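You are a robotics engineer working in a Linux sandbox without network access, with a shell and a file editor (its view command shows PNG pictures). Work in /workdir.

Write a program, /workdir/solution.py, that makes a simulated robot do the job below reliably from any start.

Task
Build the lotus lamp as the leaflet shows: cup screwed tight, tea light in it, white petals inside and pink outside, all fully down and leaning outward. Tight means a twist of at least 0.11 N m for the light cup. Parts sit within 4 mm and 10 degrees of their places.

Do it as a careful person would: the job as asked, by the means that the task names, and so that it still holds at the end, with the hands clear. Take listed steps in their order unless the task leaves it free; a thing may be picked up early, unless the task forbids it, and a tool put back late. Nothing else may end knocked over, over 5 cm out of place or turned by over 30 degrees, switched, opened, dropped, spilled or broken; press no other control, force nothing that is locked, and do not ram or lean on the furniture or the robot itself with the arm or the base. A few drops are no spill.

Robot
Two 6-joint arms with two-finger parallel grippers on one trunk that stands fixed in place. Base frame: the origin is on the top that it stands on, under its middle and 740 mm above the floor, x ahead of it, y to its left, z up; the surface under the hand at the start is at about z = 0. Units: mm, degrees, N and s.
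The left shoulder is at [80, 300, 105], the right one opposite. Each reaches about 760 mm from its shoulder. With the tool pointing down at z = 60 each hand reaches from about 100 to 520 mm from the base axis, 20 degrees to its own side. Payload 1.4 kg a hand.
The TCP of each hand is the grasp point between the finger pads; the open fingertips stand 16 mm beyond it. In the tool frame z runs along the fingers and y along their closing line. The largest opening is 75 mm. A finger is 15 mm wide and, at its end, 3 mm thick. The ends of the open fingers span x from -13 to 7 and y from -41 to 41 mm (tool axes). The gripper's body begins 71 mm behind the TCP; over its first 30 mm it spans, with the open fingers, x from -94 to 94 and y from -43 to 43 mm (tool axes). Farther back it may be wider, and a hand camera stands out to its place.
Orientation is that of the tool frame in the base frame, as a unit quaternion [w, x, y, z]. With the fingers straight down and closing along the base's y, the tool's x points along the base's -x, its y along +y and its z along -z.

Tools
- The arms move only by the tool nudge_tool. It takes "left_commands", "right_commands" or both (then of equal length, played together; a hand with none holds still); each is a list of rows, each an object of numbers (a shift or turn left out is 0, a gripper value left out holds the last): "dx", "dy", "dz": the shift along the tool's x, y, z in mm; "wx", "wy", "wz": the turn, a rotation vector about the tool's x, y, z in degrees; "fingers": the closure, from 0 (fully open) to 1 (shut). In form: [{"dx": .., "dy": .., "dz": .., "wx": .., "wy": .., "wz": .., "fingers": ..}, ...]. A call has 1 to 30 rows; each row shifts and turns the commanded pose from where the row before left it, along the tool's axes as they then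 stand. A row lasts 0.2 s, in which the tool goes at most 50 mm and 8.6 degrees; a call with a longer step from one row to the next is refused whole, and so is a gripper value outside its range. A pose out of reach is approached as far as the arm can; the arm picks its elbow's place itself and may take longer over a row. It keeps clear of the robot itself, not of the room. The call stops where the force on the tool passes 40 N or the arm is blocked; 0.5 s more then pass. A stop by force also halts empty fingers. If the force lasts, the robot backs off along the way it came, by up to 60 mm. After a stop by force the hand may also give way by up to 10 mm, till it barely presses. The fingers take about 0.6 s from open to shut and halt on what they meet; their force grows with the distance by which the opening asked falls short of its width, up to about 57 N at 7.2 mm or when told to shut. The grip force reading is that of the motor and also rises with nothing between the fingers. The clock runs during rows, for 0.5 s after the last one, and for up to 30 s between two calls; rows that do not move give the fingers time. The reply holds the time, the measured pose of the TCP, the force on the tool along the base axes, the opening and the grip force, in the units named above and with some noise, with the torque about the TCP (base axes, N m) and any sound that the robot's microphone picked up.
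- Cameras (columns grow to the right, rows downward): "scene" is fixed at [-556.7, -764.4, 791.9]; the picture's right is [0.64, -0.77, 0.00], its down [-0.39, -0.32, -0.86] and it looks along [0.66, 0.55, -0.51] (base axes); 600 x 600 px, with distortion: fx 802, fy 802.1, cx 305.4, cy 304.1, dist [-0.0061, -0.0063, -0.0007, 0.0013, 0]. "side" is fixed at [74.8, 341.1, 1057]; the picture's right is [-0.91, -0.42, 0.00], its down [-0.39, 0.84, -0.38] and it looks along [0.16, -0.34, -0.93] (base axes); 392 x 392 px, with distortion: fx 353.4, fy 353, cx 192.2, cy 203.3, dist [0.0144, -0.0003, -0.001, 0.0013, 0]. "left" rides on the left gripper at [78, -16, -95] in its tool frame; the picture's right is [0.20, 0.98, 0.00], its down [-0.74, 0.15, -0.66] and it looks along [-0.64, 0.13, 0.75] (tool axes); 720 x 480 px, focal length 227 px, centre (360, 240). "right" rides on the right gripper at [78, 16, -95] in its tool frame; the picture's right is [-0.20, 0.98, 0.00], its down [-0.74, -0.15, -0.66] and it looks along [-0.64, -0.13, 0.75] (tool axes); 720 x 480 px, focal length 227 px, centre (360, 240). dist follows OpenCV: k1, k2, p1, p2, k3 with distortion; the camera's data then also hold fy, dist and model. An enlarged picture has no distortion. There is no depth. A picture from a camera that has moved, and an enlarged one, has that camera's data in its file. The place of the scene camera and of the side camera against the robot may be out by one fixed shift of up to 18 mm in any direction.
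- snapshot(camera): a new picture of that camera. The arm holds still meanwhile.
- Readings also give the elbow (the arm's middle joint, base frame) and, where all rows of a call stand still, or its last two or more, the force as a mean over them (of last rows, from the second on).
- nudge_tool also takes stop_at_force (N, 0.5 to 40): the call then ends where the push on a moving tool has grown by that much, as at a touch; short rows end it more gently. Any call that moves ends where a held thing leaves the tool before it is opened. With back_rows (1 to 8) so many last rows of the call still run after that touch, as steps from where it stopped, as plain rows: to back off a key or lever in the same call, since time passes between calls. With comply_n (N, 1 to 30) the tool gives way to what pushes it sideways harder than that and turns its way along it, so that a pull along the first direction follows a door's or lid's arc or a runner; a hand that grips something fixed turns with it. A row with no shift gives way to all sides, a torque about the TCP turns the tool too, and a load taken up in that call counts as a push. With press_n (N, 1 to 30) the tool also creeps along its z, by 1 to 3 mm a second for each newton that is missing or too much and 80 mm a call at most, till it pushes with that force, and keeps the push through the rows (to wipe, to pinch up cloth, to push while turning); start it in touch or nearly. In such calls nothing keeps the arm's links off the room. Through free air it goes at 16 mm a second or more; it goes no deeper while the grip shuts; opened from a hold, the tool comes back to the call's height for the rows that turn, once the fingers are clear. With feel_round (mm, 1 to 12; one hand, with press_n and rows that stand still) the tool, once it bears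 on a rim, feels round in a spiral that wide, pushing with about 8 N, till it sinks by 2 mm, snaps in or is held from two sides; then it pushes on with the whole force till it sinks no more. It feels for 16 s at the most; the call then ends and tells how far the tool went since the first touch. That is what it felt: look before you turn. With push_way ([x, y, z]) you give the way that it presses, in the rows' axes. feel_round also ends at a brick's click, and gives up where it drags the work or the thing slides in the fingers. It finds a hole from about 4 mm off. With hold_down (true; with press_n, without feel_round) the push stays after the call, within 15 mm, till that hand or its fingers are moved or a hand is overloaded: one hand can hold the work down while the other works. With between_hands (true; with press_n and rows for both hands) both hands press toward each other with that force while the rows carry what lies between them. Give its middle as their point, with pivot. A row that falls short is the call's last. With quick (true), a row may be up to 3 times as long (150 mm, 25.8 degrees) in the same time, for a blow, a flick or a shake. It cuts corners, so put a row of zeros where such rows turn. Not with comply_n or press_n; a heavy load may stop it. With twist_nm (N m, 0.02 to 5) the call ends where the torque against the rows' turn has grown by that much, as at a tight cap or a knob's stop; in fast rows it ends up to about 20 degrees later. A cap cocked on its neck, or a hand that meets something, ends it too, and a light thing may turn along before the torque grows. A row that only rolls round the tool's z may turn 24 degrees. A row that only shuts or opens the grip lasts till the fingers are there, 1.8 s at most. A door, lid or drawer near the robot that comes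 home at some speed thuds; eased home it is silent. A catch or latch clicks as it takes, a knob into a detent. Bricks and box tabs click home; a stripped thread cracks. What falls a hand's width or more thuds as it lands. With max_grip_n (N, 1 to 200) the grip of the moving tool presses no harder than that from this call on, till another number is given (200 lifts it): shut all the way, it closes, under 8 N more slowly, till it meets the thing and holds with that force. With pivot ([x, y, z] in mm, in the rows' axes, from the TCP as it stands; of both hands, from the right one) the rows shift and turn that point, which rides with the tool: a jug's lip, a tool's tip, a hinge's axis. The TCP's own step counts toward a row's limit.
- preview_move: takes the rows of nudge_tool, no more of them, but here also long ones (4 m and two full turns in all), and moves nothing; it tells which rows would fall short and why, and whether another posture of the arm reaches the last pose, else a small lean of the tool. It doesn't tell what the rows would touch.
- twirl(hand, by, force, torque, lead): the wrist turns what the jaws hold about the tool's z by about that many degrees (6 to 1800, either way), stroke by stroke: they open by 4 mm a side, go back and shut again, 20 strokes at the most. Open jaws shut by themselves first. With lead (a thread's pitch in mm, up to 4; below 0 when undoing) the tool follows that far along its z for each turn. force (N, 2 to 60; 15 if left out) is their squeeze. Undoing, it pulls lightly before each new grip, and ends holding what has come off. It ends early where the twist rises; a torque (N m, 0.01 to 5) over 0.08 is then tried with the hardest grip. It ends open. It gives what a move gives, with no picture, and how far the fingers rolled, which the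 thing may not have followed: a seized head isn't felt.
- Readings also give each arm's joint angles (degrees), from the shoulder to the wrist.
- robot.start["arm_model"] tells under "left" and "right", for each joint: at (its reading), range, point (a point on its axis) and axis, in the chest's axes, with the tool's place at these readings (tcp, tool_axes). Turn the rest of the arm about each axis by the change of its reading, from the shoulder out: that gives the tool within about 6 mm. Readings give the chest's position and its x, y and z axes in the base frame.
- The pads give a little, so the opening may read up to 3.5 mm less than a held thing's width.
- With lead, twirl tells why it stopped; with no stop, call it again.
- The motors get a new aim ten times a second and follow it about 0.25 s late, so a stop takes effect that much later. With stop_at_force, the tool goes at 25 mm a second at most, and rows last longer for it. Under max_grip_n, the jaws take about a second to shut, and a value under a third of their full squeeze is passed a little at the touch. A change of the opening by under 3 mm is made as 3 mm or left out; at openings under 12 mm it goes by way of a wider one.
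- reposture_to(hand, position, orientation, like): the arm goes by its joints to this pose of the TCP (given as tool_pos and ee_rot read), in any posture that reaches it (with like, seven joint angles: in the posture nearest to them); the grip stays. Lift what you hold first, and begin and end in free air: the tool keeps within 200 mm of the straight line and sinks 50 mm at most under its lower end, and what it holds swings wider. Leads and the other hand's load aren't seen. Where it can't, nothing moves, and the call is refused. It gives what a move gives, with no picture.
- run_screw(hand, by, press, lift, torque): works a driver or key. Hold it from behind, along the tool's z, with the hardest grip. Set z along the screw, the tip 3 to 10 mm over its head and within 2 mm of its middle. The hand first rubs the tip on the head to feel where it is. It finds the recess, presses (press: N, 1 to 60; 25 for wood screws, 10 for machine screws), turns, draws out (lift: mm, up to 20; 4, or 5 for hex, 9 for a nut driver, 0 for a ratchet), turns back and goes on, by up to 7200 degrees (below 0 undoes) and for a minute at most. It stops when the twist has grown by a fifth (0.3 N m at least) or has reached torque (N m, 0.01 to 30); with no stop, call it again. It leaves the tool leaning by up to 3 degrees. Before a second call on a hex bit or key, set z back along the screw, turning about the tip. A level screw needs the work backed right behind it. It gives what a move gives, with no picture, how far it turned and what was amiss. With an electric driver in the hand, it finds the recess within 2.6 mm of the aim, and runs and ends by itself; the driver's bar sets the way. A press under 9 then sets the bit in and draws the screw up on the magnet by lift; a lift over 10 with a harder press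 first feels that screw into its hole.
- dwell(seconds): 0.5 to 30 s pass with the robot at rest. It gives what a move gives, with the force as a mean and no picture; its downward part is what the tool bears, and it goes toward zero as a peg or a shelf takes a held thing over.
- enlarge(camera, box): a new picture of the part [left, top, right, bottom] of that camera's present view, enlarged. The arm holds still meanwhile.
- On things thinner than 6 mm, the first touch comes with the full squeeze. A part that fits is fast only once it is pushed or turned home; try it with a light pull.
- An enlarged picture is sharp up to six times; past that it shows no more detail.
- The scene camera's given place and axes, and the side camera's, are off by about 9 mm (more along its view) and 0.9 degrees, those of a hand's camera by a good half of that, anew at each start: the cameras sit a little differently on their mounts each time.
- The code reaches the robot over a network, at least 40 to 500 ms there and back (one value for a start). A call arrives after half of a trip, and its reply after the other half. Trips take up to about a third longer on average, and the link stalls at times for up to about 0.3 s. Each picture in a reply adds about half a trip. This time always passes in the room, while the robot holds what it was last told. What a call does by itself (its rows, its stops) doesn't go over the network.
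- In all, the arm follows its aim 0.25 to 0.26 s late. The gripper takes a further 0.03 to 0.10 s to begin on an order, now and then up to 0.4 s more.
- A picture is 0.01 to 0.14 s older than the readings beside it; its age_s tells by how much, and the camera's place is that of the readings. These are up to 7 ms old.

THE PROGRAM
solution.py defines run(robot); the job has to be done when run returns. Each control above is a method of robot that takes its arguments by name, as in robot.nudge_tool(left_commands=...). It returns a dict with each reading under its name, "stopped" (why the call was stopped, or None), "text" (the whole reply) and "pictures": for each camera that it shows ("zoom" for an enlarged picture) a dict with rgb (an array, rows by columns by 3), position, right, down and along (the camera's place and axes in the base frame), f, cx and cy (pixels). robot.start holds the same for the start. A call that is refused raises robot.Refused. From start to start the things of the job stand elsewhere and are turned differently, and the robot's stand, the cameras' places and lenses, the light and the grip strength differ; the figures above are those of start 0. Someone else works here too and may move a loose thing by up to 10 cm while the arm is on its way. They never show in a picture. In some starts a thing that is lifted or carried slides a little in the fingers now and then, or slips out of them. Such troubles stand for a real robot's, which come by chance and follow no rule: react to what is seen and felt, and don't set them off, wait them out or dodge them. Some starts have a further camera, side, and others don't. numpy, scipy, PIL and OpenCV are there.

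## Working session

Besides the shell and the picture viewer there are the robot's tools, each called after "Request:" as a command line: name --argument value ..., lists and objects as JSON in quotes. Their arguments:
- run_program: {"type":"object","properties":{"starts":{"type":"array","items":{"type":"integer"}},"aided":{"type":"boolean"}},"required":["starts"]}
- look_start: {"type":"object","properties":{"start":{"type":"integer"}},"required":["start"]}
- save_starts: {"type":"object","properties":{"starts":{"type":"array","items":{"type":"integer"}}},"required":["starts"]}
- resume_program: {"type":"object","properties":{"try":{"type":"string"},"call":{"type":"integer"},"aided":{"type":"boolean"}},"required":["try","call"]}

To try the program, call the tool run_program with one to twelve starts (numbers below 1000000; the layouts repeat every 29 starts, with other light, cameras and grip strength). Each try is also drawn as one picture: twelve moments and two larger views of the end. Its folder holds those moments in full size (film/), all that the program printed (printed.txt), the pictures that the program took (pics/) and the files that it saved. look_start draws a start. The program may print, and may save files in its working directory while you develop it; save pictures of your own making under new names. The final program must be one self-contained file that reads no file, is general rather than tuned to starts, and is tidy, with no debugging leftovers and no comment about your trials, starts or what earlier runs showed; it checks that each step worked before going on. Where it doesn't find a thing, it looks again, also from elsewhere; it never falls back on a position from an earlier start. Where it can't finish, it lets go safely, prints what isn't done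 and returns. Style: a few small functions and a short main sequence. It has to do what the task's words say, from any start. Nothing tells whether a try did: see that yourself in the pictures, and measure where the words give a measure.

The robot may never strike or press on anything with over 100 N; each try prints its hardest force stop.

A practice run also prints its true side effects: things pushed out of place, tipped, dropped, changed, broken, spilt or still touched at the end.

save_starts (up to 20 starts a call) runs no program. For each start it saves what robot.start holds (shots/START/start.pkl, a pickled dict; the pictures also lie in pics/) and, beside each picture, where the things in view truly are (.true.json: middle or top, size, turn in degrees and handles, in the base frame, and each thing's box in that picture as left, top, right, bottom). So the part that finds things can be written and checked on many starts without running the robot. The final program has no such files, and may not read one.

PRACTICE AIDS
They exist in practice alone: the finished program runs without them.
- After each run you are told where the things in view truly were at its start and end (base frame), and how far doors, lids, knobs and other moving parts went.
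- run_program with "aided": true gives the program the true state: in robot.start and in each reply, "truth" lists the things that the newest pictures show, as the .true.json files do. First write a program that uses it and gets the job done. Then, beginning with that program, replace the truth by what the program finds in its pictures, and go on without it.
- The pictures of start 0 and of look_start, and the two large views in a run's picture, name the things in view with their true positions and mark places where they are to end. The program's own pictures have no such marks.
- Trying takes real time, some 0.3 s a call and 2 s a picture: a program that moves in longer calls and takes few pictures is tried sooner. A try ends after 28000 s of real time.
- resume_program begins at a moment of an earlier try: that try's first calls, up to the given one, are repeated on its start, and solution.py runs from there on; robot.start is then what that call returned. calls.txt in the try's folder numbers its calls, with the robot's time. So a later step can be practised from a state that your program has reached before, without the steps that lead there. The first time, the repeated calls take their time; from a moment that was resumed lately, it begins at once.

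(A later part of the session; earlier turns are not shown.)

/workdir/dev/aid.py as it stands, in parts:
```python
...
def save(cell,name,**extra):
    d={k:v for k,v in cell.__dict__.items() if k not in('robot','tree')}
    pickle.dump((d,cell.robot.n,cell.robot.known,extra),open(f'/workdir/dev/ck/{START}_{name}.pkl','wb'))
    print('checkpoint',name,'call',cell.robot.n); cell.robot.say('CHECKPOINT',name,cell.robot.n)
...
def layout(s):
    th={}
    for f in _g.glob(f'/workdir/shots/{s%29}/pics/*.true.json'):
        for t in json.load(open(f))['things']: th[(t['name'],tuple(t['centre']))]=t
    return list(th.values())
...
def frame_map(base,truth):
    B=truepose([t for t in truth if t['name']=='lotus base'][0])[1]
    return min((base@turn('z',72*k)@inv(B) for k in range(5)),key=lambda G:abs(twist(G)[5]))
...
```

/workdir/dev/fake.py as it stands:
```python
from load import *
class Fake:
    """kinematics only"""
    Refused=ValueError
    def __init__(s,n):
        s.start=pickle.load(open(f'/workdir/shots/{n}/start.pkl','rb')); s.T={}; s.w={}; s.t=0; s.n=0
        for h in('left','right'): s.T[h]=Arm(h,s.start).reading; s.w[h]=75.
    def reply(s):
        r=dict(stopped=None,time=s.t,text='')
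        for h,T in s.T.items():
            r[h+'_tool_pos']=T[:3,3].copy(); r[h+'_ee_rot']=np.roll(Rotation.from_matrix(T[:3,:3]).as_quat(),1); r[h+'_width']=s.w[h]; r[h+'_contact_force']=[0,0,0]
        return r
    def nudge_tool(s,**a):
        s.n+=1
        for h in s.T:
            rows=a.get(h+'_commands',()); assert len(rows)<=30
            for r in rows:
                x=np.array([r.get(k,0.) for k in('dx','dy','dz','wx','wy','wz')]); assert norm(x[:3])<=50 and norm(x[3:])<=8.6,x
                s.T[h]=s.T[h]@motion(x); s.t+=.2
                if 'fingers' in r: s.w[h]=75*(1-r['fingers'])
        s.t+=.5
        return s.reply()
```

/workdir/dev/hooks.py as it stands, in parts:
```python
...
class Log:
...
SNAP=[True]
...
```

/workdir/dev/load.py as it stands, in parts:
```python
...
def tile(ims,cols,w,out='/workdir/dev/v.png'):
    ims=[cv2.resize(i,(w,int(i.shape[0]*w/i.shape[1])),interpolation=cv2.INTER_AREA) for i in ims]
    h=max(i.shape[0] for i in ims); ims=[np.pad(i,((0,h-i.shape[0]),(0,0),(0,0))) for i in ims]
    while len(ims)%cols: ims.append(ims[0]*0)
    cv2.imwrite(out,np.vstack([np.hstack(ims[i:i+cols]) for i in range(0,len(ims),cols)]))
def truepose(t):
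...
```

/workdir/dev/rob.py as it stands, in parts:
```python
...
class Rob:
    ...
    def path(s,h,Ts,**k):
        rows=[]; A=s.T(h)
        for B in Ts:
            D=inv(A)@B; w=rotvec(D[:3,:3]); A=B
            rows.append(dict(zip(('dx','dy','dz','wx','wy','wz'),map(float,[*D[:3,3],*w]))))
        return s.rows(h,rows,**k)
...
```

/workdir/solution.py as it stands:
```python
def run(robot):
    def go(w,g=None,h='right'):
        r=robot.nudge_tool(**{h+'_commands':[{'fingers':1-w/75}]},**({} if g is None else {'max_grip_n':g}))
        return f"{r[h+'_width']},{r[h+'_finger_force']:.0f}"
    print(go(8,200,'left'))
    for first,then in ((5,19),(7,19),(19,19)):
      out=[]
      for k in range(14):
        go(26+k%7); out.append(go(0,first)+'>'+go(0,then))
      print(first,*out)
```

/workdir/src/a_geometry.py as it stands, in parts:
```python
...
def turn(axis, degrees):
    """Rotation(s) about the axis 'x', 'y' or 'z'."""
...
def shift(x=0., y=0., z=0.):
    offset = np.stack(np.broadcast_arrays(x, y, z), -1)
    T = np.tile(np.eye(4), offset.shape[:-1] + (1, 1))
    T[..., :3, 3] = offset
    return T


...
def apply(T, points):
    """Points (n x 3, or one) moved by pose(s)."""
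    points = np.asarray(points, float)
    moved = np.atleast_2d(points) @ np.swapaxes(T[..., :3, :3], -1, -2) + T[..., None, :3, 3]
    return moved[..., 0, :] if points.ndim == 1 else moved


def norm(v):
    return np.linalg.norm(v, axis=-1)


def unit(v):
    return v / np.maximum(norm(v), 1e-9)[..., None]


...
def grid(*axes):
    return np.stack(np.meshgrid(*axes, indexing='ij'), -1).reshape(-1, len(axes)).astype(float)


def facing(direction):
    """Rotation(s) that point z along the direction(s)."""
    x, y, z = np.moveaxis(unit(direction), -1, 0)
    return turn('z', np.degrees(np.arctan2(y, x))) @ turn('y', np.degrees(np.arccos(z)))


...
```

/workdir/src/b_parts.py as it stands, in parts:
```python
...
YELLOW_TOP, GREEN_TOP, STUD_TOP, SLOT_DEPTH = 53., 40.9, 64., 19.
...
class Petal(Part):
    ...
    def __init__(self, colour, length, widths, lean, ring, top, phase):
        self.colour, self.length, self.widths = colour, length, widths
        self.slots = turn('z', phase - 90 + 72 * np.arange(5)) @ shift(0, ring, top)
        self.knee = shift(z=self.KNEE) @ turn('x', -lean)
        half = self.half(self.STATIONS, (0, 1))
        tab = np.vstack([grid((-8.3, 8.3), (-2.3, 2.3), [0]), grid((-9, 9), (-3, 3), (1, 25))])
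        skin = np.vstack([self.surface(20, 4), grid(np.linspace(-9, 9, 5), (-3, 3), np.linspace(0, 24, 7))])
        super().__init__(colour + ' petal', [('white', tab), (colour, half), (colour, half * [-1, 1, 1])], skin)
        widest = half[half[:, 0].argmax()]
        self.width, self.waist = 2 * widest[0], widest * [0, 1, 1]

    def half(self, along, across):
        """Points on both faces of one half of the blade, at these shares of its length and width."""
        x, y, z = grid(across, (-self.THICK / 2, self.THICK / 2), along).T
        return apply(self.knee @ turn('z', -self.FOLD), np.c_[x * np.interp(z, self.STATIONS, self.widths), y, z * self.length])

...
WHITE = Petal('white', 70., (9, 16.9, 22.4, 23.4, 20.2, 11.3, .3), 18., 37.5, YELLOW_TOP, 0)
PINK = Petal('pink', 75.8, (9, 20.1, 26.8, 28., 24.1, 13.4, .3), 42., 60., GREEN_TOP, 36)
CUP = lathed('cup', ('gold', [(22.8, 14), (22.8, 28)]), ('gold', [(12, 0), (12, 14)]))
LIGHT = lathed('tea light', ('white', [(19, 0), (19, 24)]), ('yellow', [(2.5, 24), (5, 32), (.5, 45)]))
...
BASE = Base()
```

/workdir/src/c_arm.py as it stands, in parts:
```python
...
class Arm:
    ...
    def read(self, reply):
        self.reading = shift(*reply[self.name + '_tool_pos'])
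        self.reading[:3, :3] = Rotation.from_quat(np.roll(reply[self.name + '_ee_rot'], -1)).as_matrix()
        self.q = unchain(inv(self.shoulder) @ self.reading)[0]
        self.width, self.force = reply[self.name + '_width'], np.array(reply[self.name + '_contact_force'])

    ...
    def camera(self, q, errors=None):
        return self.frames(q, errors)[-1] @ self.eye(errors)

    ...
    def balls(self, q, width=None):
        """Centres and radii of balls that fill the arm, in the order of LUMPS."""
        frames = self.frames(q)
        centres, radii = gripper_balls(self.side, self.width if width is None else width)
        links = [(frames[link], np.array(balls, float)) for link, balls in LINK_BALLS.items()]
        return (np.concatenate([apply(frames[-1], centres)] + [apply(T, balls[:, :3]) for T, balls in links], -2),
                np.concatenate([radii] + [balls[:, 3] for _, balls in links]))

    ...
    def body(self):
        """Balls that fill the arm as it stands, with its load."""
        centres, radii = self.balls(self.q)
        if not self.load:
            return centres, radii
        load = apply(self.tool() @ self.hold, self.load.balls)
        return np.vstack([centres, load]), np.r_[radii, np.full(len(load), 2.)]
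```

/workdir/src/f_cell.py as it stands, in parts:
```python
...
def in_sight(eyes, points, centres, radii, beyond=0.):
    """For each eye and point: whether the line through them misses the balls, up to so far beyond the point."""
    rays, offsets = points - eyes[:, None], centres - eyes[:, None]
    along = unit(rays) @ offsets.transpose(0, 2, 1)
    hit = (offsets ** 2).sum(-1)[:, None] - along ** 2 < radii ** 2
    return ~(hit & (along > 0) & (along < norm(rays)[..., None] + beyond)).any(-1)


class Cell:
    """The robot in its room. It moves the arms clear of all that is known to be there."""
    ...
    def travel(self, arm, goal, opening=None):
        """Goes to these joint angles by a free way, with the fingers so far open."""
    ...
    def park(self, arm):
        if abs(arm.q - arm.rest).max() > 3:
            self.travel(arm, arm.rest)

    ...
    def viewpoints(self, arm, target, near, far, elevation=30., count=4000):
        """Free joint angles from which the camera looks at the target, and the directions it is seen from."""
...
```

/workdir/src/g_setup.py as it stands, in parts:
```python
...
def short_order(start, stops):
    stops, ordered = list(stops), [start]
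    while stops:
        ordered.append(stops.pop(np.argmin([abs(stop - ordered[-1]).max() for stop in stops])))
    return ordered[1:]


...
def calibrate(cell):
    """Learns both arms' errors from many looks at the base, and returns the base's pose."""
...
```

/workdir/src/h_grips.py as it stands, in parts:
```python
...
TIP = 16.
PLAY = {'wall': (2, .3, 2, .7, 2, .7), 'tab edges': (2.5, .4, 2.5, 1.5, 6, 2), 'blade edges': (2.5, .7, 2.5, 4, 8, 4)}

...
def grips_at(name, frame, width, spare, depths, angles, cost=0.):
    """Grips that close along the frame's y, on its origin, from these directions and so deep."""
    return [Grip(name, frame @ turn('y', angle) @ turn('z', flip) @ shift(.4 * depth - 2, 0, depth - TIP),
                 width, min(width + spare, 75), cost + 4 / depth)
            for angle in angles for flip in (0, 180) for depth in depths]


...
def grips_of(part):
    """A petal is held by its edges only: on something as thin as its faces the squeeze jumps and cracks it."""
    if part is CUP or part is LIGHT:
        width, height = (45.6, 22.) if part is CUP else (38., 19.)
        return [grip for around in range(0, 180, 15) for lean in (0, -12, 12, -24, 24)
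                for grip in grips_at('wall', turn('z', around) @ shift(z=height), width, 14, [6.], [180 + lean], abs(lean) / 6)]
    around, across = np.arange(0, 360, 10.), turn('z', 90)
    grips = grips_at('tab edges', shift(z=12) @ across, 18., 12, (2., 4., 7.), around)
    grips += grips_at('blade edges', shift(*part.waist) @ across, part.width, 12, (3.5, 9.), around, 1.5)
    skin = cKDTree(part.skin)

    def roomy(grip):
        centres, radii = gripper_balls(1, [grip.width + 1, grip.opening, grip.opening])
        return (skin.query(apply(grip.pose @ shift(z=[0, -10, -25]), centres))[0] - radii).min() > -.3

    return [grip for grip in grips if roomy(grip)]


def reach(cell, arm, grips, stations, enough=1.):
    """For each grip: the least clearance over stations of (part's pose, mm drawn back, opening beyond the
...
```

```bash
cd /workdir; python3 - <<'E'
p='src/h_grips.py'; s=open(p).read()
s=s.replace("""    grips += grips_at('blade edges', shift(*part.waist) @ across, part.width, 12, (3.5, 9.), around, 1.5)
""","""    corners = part.half(part.STATIONS, [1]).reshape(2, -1, 3).mean(0)
    for i, j in ((3, 3), (2, 3), (3, 2), (2, 4), (4, 2), (1, 4), (4, 1)):
        one, other = corners[i], corners[j] * [-1, 1, 1]
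        frame = shift(*(one + other) / 2) @ facing(one - other) @ turn('x', 90)
        grips += grips_at('blade edges', frame, norm(one - other) + 1.5, 12, (4., 9.), around, 1 + abs(i - j) / 4)
""")
open(p,'w').write(s)
p='src/b_parts.py'; s=open(p).read()
s=s.replace("""        widest = half[half[:, 0].argmax()]
        self.width, self.waist = 2 * widest[0], widest * [0, 1, 1]
""","")
open(p,'w').write(s)
E
cat > dev/t11.py <<'E'
import sys; sys.path.insert(0,'dev')
from aid import *
from fake import Fake
cell=Cell(Fake(0)); cell.floor=0; cell.wall[:]=580
for a in cell.arms: a.q=a.rest
print([len(grips_of(p)) for p in (WHITE,PINK)])
for s in range(0,29,1):
    base=[truepose(t)[1] for t in layout(s) if t['name']=='lotus base'][0]
    cell.put('base',apply(base,BASE.skin)); cell.put('cup',apply(base@shift(z=53),CUP.skin)); cell.put('light',apply(base@shift(z=69),LIGHT.skin))
    out=[]; t=time.time()
    for part in (WHITE,PINK):
        S=base@part.slots@shift(z=-SLOT_DEPTH)
        for i in range(5): cell.put((part.name,i),apply(S[i],part.skin))
        for i in range(5):
            cell.put((part.name,i),None)
            G=[g for g in grips_of(part) if g.name=='blade edges']
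            st=[(S[i],b,7) for b in (0,12,25)]+[(shift(z=u)@S[i],0,0) for u in (15,30)]
            gs=[reach(cell,a,G,st) for a in cell.arms]
            gap,sp=np.concatenate(gs,1); b=np.minimum(gap*2,sp).argmax()
            out.append(f'{gap[b]:2.0f}/{sp[b]:2.0f}')
            cell.put((part.name,i),apply(S[i],part.skin))
        out.append('|')
    for part in (WHITE,PINK):
        for i in range(5): cell.put((part.name,i),None)
    print(s,base[:2,3],*out,round(time.time()-t,1))
E
python3 dev/t11.py
```

```text
[922, 1044]
0 [387.   7.]  5/18  5/14  5/14  5/ 8  2/ 5 | 25/47 22/45 25/49 12/40 16/27 | 1.0
1 [408. 181.]  5/46  3/10  3/ 8  5/18  5/17 | 19/48  5/15 18/36 21/39 25/61 | 0.9
2 [429. 104.]  5/45  2/18  2/ 8  5/16  5/22 | 19/40  4/13 18/36 21/46 25/60 | 1.0
3 [ 394. -111.]  5/20  3/ 6  3/ 6  5/36  5/13 | 18/37  5/13 19/49 25/61 21/41 | 1.0
4 [424. -90.]  5/12  2/ 9  2/17  5/39  5/19 | 18/37  4/10 19/45 25/59 21/47 | 1.0
5 [438. 223.]  5/16  5/46  3/12  3/ 6  3/ 6 | 21/47 20/47  5/20 12/38 22/41 | 0.8
6 [377.  -5.]  2/ 9  2/12  5/15  5/22  5/14 | 12/26 22/40 25/46 21/49 18/36 | 1.0
7 [410.  35.]  3/10  5/13  5/24  5/18  2/ 9 | 22/44 25/49 25/54 12/28 12/39 | 1.0
8 [378. 285.]  5/50  3/15  3/15  5/12  5/19 | 19/41 11/16 16/30 20/38 25/40 | 0.9
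9 [402.  88.]  5/39  2/22  2/ 8  5/23  5/19 | 19/37  7/14 16/39 21/43 25/53 | 1.0
10 [340.  26.]  2/22  2/13  5/17  5/26  5/18 | 12/34 22/40 21/48 21/48 18/33 | 1.1
11 [398.  67.]  5/35  2/21  2/ 7  5/22  5/21 | 19/38  5/12 16/38 21/44 25/50 | 1.1
12 [403.  43.]  5/18  5/14  5/22  3/15  2/11 | 25/43 25/51 25/45 12/24 16/30 | 1.1
13 [432.  93.]  2/15  2/12  5/17  5/44  5/19 |  9/15 19/38 21/49 25/59 17/24 | 1.0
14 [396.  13.]  5/24  2/ 8  1/ 9  5/22  5/28 | 19/40  7/12 16/37 21/50 25/44 | 1.0
15 [355. 180.]  5/41  3/16  3/13  5/18  5/11 | 20/39  9/18 18/35 16/30 25/57 | 1.1
16 [365. -23.]  5/21  2/ 7  2/21  5/23  5/15 | 18/34  7/18 19/36 21/52 21/45 | 1.1
17 [421. 110.]  2/ 7  5/20  5/40  5/12  2/20 | 22/38 21/49 25/51 12/22 12/29 | 1.0
18 [397.  -1.]  5/29  2/ 4  2/ 4  5/26  5/22 | 16/43  4/11 18/40 21/53 21/52 | 1.1
19 [381.  -1.]  5/22  2/ 9  2/ 9  5/29  5/21 | 19/36  7/15 16/43 21/50 21/51 | 1.0
20 [411.  10.]  5/27  2/19  1/ 6  5/23  5/29 | 19/38  4/15 16/38 21/53 25/45 | 1.0
21 [392. 200.]  5/44  3/13  3/11  5/16  5/13 | 20/40 11/12 18/33 21/38 25/60 | 1.0
22 [403.  -9.]  5/23  1/ 9  2/ 5  5/26  5/28 | 16/39  5/ 8 19/39 25/44 21/52 | 1.0
23 [395. 210.]  5/44  3/12  3/12  5/15  5/13 | 20/44 11/12 16/32 21/41 25/55 | 1.0
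24 [384. -96.]  5/18  3/ 6  3/ 7  5/36  5/19 | 18/34  9/15 19/41 25/53 21/40 | 1.1
25 [380. 107.]  5/31  3/ 8  3/ 8  5/18  5/21 | 22/41  5/14 18/36 21/40 25/49 | 1.1
26 [404. -82.]  5/14  2/10  2/21  5/35  5/20 | 18/36  5/12 19/44 25/55 21/44 | 1.0
27 [392.   0.]  5/27  2/ 6  2/ 6  5/27  5/18 | 18/35  4/17 18/35 21/52 21/52 | 1.0
28 [391.  19.]  2/11  2/ 6  5/14  5/26  5/14 | 12/27 22/40 25/44 25/43 18/36 | 1.0
```

```bash
cd /workdir; for r in 015 016 018 019; do echo == $r; cat runs/${r}_start0/solution.py | tail -n +4 | cut -c1-260; done; cat runs/016_start0/printed.txt | tail -12 | cut -c1-200;  cat runs/018_start0/printed.txt | tail -12 | cut -c1-200; sed -n 1,40p runs/011_start0/solution.py | cut -c1-220
```

```text
== 015
def run(robot):
    cell,X=restore(robot,'cal'); R=cell.robot; base=X['base']; G=X['G']
    arm=cell.arms[0]; cell.park(cell.other(arm))
    key,part,pose=[t for t in X['things'] if t[1] is CUP][0]
    views=close_views(cell,arm,apply(pose,part.centre),50)
    f=fit(part,pose,views,(6,6,1.5,1,1,1)); print('cup',twist(f.pose),twist(pose),f.share,f.count)
    for v in views: snap(v,[(part,f.pose)])
    pose=shift(*f.pose[:3,3]); cell.put(key,None)
    opts=picks(cell,arm,part,pose)
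    lean=lambda g:(g.pose[2,0])
    A=np.arange(0,360,5.)
    def span(g): return (arm.solve(base@shift(z=58)@turn('z',A)@g.pose)[1]>2).sum()
    grip=min(opts,key=lambda g:opts[g]-span(g)/2); print(lean(grip),span(grip)*5,opts[grip])
    cell.put(key,apply(pose,part.skin))
    cell.open_to(arm,grip.opening)
    cell.travel(arm,arm.solve(pose@grip.pose@shift(z=-45))[0]); cell.put(key,None)
    v=cell.look(arm,apply(pose,part.centre),50); f=fit(part,pose,views+[v],(2,2,1,1,1,1)); snap(v,[(part,f.pose)]); print(twist(f.pose),f.share)
    pose=shift(*f.pose[:3,3])
    cell.slide(arm,pose@grip.pose,10); cell.settle(arm,FINGERTIPS)
    cell.shut(arm,20); print('w',arm.width)
    arm.load,arm.hold=part,inv(arm.tool())@pose
    cell.slide(arm,shift(z=40)@arm.tool(arm.goal()))
    v=cell.look(arm,apply(arm.tool()@arm.hold,part.centre),50); f=fit(part,arm.tool()@arm.hold,[v],(2,2,2,2,2,2)); snap(v,[(part,f.pose)]); print('inhand',twist(inv(arm.tool()@arm.hold)@f.pose),f.share)
    ok=(arm.solve(base@shift(z=[[52],[76]])@turn('z',A)@inv(arm.hold))[1]>2).all(0)
    first=A[np.argmax(ok&~np.roll(ok,-1))]; print('first',first,ok.sum()*5)
    over=base@shift(z=72)@turn('z',first-5)
    mid=base@shift(z=85)@turn('z',first-ok.sum()*2.5)
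    cell.travel(arm,arm.solve(mid@inv(arm.hold))[0])
    cell.travel(arm,arm.solve(over@inv(arm.hold))[0]); cell.settle(arm,arm.hold[:3,3])
    v=cell.look(arm,apply(base,BASE.centre),90); fb=sight_base(v,base,15); print('base',twist(inv(base)@fb.pose),fb.share)
    f=fit(part,arm.tool()@arm.hold,[v],(2,2,2,2,2,2)); snap(v,[(part,f.pose),(BASE,fb.pose)]); print('cup rel base',twist(inv(fb.pose)@f.pose))
    other=cell.other(arm)
    for v in close_views(cell,other,apply(base,BASE.centre),90):
        fb2=sight_base(v,base,15); f2=fit(part,arm.tool()@arm.hold,[v],(2,2,2,2,2,2))
        if fb2: snap(v,[(part,f2.pose),(BASE,fb2.pose)]); print('other: base',twist(inv(base)@fb2.pose),'cup',twist(inv(fb2.pose)@f2.pose),f2.share)
    print(brief(R,'cup','base'))
    save(cell,'over',**X,first=first,over=over,span=ok.sum()*5)
== 016
def run(robot):
    cell,X=restore(robot,'over'); R=cell.robot; base=X['base']; G=X['G']; first=X['first']-5
    arm=cell.arms[0]; other=cell.other(arm)
    cell.slide(other,shift(-40,-60,30)@other.tool())
    def st(tag):
        R.snapshot(camera='side'); print(tag,brief(R,'cup','base'),'z',(arm.tool()@arm.hold)[:3,3].round(1),'F',arm.force,R.last.get('left_moment'))
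    arm.hold=inv(arm.tool())@shift(2.0*-1,-.3,.5)@arm.tool()@arm.hold
    at=lambda z,a: base@shift(z=z)@turn('z',a)@inv(arm.hold)
    cell.slide(arm,at(66,first),3); cell.settle(arm,arm.hold[:3,3]); st('66')
    for z in (63,61):
        cell.slide(arm,at(z,first),2); st(z)
    z=61
    for k in range(5):
        print(cell.follow(arm,arm.solve(at(z,first-np.linspace(0,130,19)[1:]))[0],twist_nm=.2)); st('turned')
        cell.open_to(arm,58)
        cell.follow(arm,arm.solve(at(z,first-np.linspace(130,0,19)[1:]))[0]); st('back')
        cell.shut(arm,20)
    save(cell,'scr',**X)
== 018
def run(robot):
    cell,X=restore(robot,'scr2'); R=cell.robot; base=X['base']; G=X['G']; first=X['first']-5
    arm=cell.arms[0]; other=cell.other(arm)
    def st(tag):
        M=R.last.get('left_moment');q=arm.q[5]; t=[l for l in R.last['text'].split('\n') if 'sound' in l or 'hear' in l]; R.snapshot(camera='side'); print(str(tag)[:18],[b[1:3] for b in brief(R,'cup','base')],'M',M,round(q),t)
    at=lambda z,a: base@shift(z=z)@turn('z',a)@inv(arm.hold)
    z=57
    for nm in (.15,.2,.25,.3,.4,.6):
        cell.shut(arm,30)
        s=cell.follow(arm,arm.solve(at(z,first-np.linspace(0,24,13)[1:]))[0],twist_nm=nm); print(nm,end=' '); st(s)
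        cell.open_to(arm,58)
        now=twist(inv(base)@arm.tool()@arm.hold)[5]
        cell.follow(arm,arm.solve(at(z,np.linspace(now,first,6)[1:]))[0])
== 019
def run(robot):
    cell,X=restore(robot,'scr2'); R=cell.robot; R.n=143; base=X['base']; G=X['G']
    arm=cell.arms[0]; other=cell.other(arm)
    arm.aim=arm.reading
    let_go(cell,arm,60,30)
    cell.put('cup',apply(base@shift(z=53),CUP.skin))
    things=[]
    for k,part,pose in X['things']:
        cell.put(k,None)
        if part is not CUP: things.append(Thing(part,pose)); cell.put(things[-1],apply(pose,part.skin))
    cell.park(other)
    v=close_views(cell,arm,apply(base,BASE.rims),100,1,50)[0]; f=sight_base(v,base,15); print(twist(inv(base)@f.pose)); base=shift(*f.pose[:2,3])@turn('z',twist(f.pose)[5])
    t=[t for t in things if t.part is LIGHT][0]; things.remove(t)
    pose,views=measure(cell,arm,LIGHT,t.pose,(6,6,2,.5,.5,.5)); t.pose=shift(*pose[:3,3]); cell.put(t,None)
    opts=picks(cell,arm,LIGHT,t.pose); cell.put(t,apply(t.pose,LIGHT.skin))
    A=np.arange(0,360,10.)
    def room(g): return (arm.solve(base@shift(z=[[70],[105]])@turn('z',A)@g.pose)[1]).min(0)
    grip=min(opts,key=lambda g:opts[g]+30/max(room(g).max(),.1)); a=A[room(grip).argmax()]
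    pick_up(cell,arm,t,grip,views,15)
    at=lambda z: base@shift(z=z)@turn('z',a)@inv(arm.hold)
    cell.travel(arm,arm.solve(at(105))[0]); cell.slide(arm,at(88),6)
    f,views,fs=sight_load(cell,arm,base,apply(base@shift(z=88),LIGHT.balls)); print('light rel',twist(inv(base)@f.pose),f.share,brief(R,'tea','base'))
    for z in (84,78,72,68,66):
        cell.slide(arm,at(z),3); R.snapshot(camera='side'); print(z,(inv(base)@arm.tool()@arm.hold)[:3,3],brief(R,'tea'))
    let_go(cell,arm,50,35); R.snapshot(camera='side'); print(brief(R,'tea','base'))
    cell.put('light',apply(base@shift(z=69),LIGHT.skin))
    save(cell,'light',base=base,G=G,things=things)
turned [(' base', [387.0, 7.0, 32.0], 94.0, 0), ('t cup', [387.0, 7.0, 70.0], 21.0, 0)] z [385.3   4.8  60.8] F [-6.8  5.8  0.9] None
back [(' base', [387.0, 7.0, 32.0], 94.0, 0), ('t cup', [387.0, 7.0, 70.0], 22.0, 0)] z [385.2   4.7  60. ] F [ 5.4 -4.6  0.4] None
None
turned [(' base', [387.0, 7.0, 32.0], 94.0, 0), ('t cup', [387.0, 7.0, 70.0], -107.0, 0)] z [385.7   5.   60.1] F [-7.8  3.9 -0.4] None
back [(' base', [387.0, 7.0, 32.0], 94.0, 0), ('t cup', [387.0, 7.0, 70.0], -107.0, 0)] z [386.6   3.9  61.3] F [-4.5  4.5 -1.4] None
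None
turned [(' base', [387.0, 7.0, 32.0], 94.0, 0), ('t cup', [387.0, 7.0, 70.0], 123.0, 0)] z [385.9   4.4  60.5] F [ 1.8 -2.   0.4] None
back [(' base', [387.0, 7.0, 32.0], 94.0, 0), ('t cup', [387.0, 7.0, 70.0], 123.0, 0)] z [387.4   4.4  61.2] F [-4.6  3.5 -2. ] None
None
turned [(' base', [387.0, 7.0, 32.0], 94.0, 0), ('t cup', [387.0, 7.0, 69.0], -5.0, 0)] z [385.3   4.1  60.2] F [-2.1  1.4  0.4] None
back [(' base', [387.0, 7.0, 32.0], 94.0, 0), ('t cup', [387.0, 7.0, 69.0], -5.0, 0)] z [387.3   4.8  61.5] F [-4.4  4.1 -1.9] None
checkpoint scr call 105
0.15 stopped in row 3 ( [([387.0, 8.0, 32.0], 93.0), ([387.0, 8.0, 67.0], 149.0)] M [-0.02, 0.0, -0.13] -59 []
0.2 stopped in row 4 ( [([387.0, 8.0, 32.0], 93.0), ([387.0, 8.0, 67.0], 149.0)] M [0.04, -0.02, -0.1] -57 []
0.25 stopped in row 3 ( [([387.0, 7.0, 32.0], 93.0), ([387.0, 7.0, 67.0], 149.0)] M [-0.04, -0.02, -0.01] -58 []
0.3 stopped in row 3 ( [([387.0, 7.0, 32.0], 93.0), ([387.0, 7.0, 67.0], 149.0)] M [0.03, 0.03, -0.01] -58 []
0.4 stopped in row 4 ( [([387.0, 7.0, 32.0], 93.0), ([387.0, 7.0, 67.0], 149.0)] M [-0.08, -0.11, -0.08] -57 []
0.6 None [([392.0, 6.0, 32.0], 77.0), ([392.0, 6.0, 67.0], 132.0)] M [0.0, -0.03, 0.43] -38 []
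import sys
sys.path.insert(0,'/workdir/dev')
from aid import *
def run(robot):
    R=Log(robot); cell=Cell(R); T0=robot.start['truth']
    base=calibrate(cell)
    R.snapshot(camera='scene')
    G=frame_map(base,R.truth); print(twist(G))
    cell.floor=0.; cell.wall[:]=560
    things=[]
    for k,t in enumerate(layout(START)):
        part,pose=truepose(t)
        if part is None: cell.put(k,boxpts(t,G))
        elif part is BASE: cell.put('base',apply(base,BASE.skin))
        else: things.append([k,part,G@pose]); cell.put(k,apply(G@pose,part.skin))
    save(cell,'cal',base=base,G=G,things=things)
```

```bash
cd /workdir; git init -q . 2>/dev/null; printf 'runs/\nshots/\npics/\nstart0/\ndev/ck/\n*.png\n*.pkl\n__pycache__/\n' > .gitignore; git add -A >/dev/null 2>&1; git -c user.name=a -c user.email=a@b commit -qm wip
cat > src/g_survey.py <<'E'


# ---------------------------------------------------------------- surveying the table

def sharpness(eyes, points, seen):
    """For each eye and point: what a picture tells of the point's place, as an inverse covariance."""
    rays = points - eyes[:, None]
    across = np.eye(3) - unit(rays)[..., :, None] * unit(rays)[..., None, :]
    return across * (seen / (.3 + norm(rays) / 500))[..., None, None] ** 2


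def overviews(cell, count=7):
    """Wide pictures that show each place on the table from several sides."""
    places = grid(np.arange(90, 600, 50), np.arange(-650, 651, 50), [10])
    views, told = [], np.tile(np.eye(3) / 6, (len(places), 1, 1))
    for arm in cell.arms:
        cell.park(cell.other(arm))
        q = np.vstack([cell.viewpoints(arm, target * [1, arm.side, 1], 260, 400, 45, 600)[0][:30]
                       for target in grid((150, 320, 500), (0, 180, 360, 540), [0])])
        centres, radii = arm.balls(q)
        clear = (centres[:, :93, 2].min(1) > 170) & (abs(centres[..., 1]).max(1) < 640)
        q, centres = q[clear], centres[clear]
        cameras = arm.camera(q)
        rays, eyes = apply(inv(cameras), places), cameras[:, :3, 3]
        seen = ((abs(rays[..., :2]) < rays[..., 2:] * [1.5, 1]).all(-1) & in_sight(eyes, places, centres[:, 1::2], radii[1::2] + 5)
                & in_sight(eyes, places, *[balls[90:] for balls in cell.other(arm).body()]))
        gains, chosen = sharpness(eyes, places, seen * unit(eyes[:, None] - places)[..., 2]), []
        for _ in range(count):
            best = (np.linalg.slogdet(told + gains)[1] @ (places[:, 1] * arm.side > -60)).argmax()
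            told, chosen = told + gains[best], chosen + [q[best]]
            gains[best] = 0
        for q in short_order(arm.q, chosen):
            cell.travel(arm, q)
            views.append(cell.look(arm))
    return views
E
cat > dev/t13.py <<'E'
import sys; sys.path.insert(0,'dev')
from aid import *
from fake import Fake
cell=Cell(Fake(0))
def look(arm): print(arm.name,arm.camera(arm.q)[:3,3].round(0),arm.camera(arm.q)[:3,2].round(2),arm.q.round(0),round(cell.robot.t))
cell.look=look
t=time.time(); overviews(cell); print(time.time()-t)
E
python3 dev/t13.py
cat > solution.py <<'E'
import sys
sys.path.insert(0,'/workdir/dev')
from aid import *
def run(robot):
    R=Log(robot); cell=Cell(R); SNAP[0]=False
    base=calibrate(cell); n=R.n; print(R.last['time'])
    views=overviews(cell); print(R.last['time'])
    save(cell,'survey',base=base,first=n,run=os.getcwd())
E
```

```text
bash: git: command not found
Traceback (most recent call last):
  File "/workdir/dev/t13.py", line 7, in <module>
    t=time.time(); overviews(cell); print(time.time()-t)
                   ~~~~~~~~~^^^^^^
  File "/workdir/src/g_survey.py", line 17, in overviews
    cell.park(cell.other(arm))
    ~~~~~~~~~^^^^^^^^^^^^^^^^^
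  File "/workdir/src/f_cell.py", line 171, in park
    self.travel(arm, arm.rest)
    ~~~~~~~~~~~^^^^^^^^^^^^^^^
  File "/workdir/src/f_cell.py", line 163, in travel
    stopped = self.follow(arm, path[:-1])
  File "/workdir/dev/hooks.py", line 30, in follow
    cell.robot.say('    lag',arm.reading[:3,3]-T[:3,3],twist(arm.reading@inv(T))[3:],'q',arm.q.round(0)); return r
    ^^^^^^^^^^^^^^
AttributeError: 'Fake' object has no attribute 'say'
```

```bash
cd /workdir; rm -f .gitignore; cat >> dev/fake.py <<'E'
    def say(s,*a): pass
    known={}
E
python3 dev/t13.py
```

```text
left [128. 475. 305.] [ 0.75 -0.03 -0.67] [ 32. -18. 100.  80.  -8.  65.] 4
left [313. 390. 320.] [-0.13  0.05 -0.99] [-11. -14. 116.  81. -42. 108.] 7
left [386. 359. 305.] [ 0.14 -0.48 -0.87] [-14.   6.  86.  78. -15.  92.] 8
left [249. 228. 351.] [ 0.23 -0.45 -0.86] [-61. -14. 102.  81. -36.  70.] 10
left [133.  15. 320.] [ 0.43  0.2  -0.88] [-49. -15. 103.  70.  12. -94.] 15
left [319.  16. 333.] [ 0.35  0.44 -0.83] [ -31.   -4.   92.   61.    0. -110.] 16
left [464. 499. 336.] [-0.18 -0.25 -0.95] [  43.   21.   72.   82.   39. -113.] 19
right [ 116. -527.  337.] [ 0.19 -0.09 -0.98] [-109.   -6.  112.   84.  -52.   62.] 27
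right [ 262. -413.  370.] [-0.14 -0.1  -0.99] [-63. -33. 112.  79. -27. 110.] 28
right [ 373. -432.  319.] [ 0.01 -0.04 -1.  ] [-46.  -8. 112.  54. -36. 108.] 30
right [ 489. -188.  322.] [ 0.33 -0.4  -0.85] [ -3.  18.  74.  55. -18.  90.] 32
right [ 313. -145.  368.] [ 0.32 -0.01 -0.95] [  4.   4.  84.  80. -39.  66.] 33
right [ 340. -420.  321.] [ 0.18  0.05 -0.98] [  3.   9.  91.  83.  37. -80.] 38
right [ 273. -199.  338.] [-0.   -0.05 -1.  ] [  60.  -25.  120.   80.   42. -113.] 41
0.2795751094818115
```

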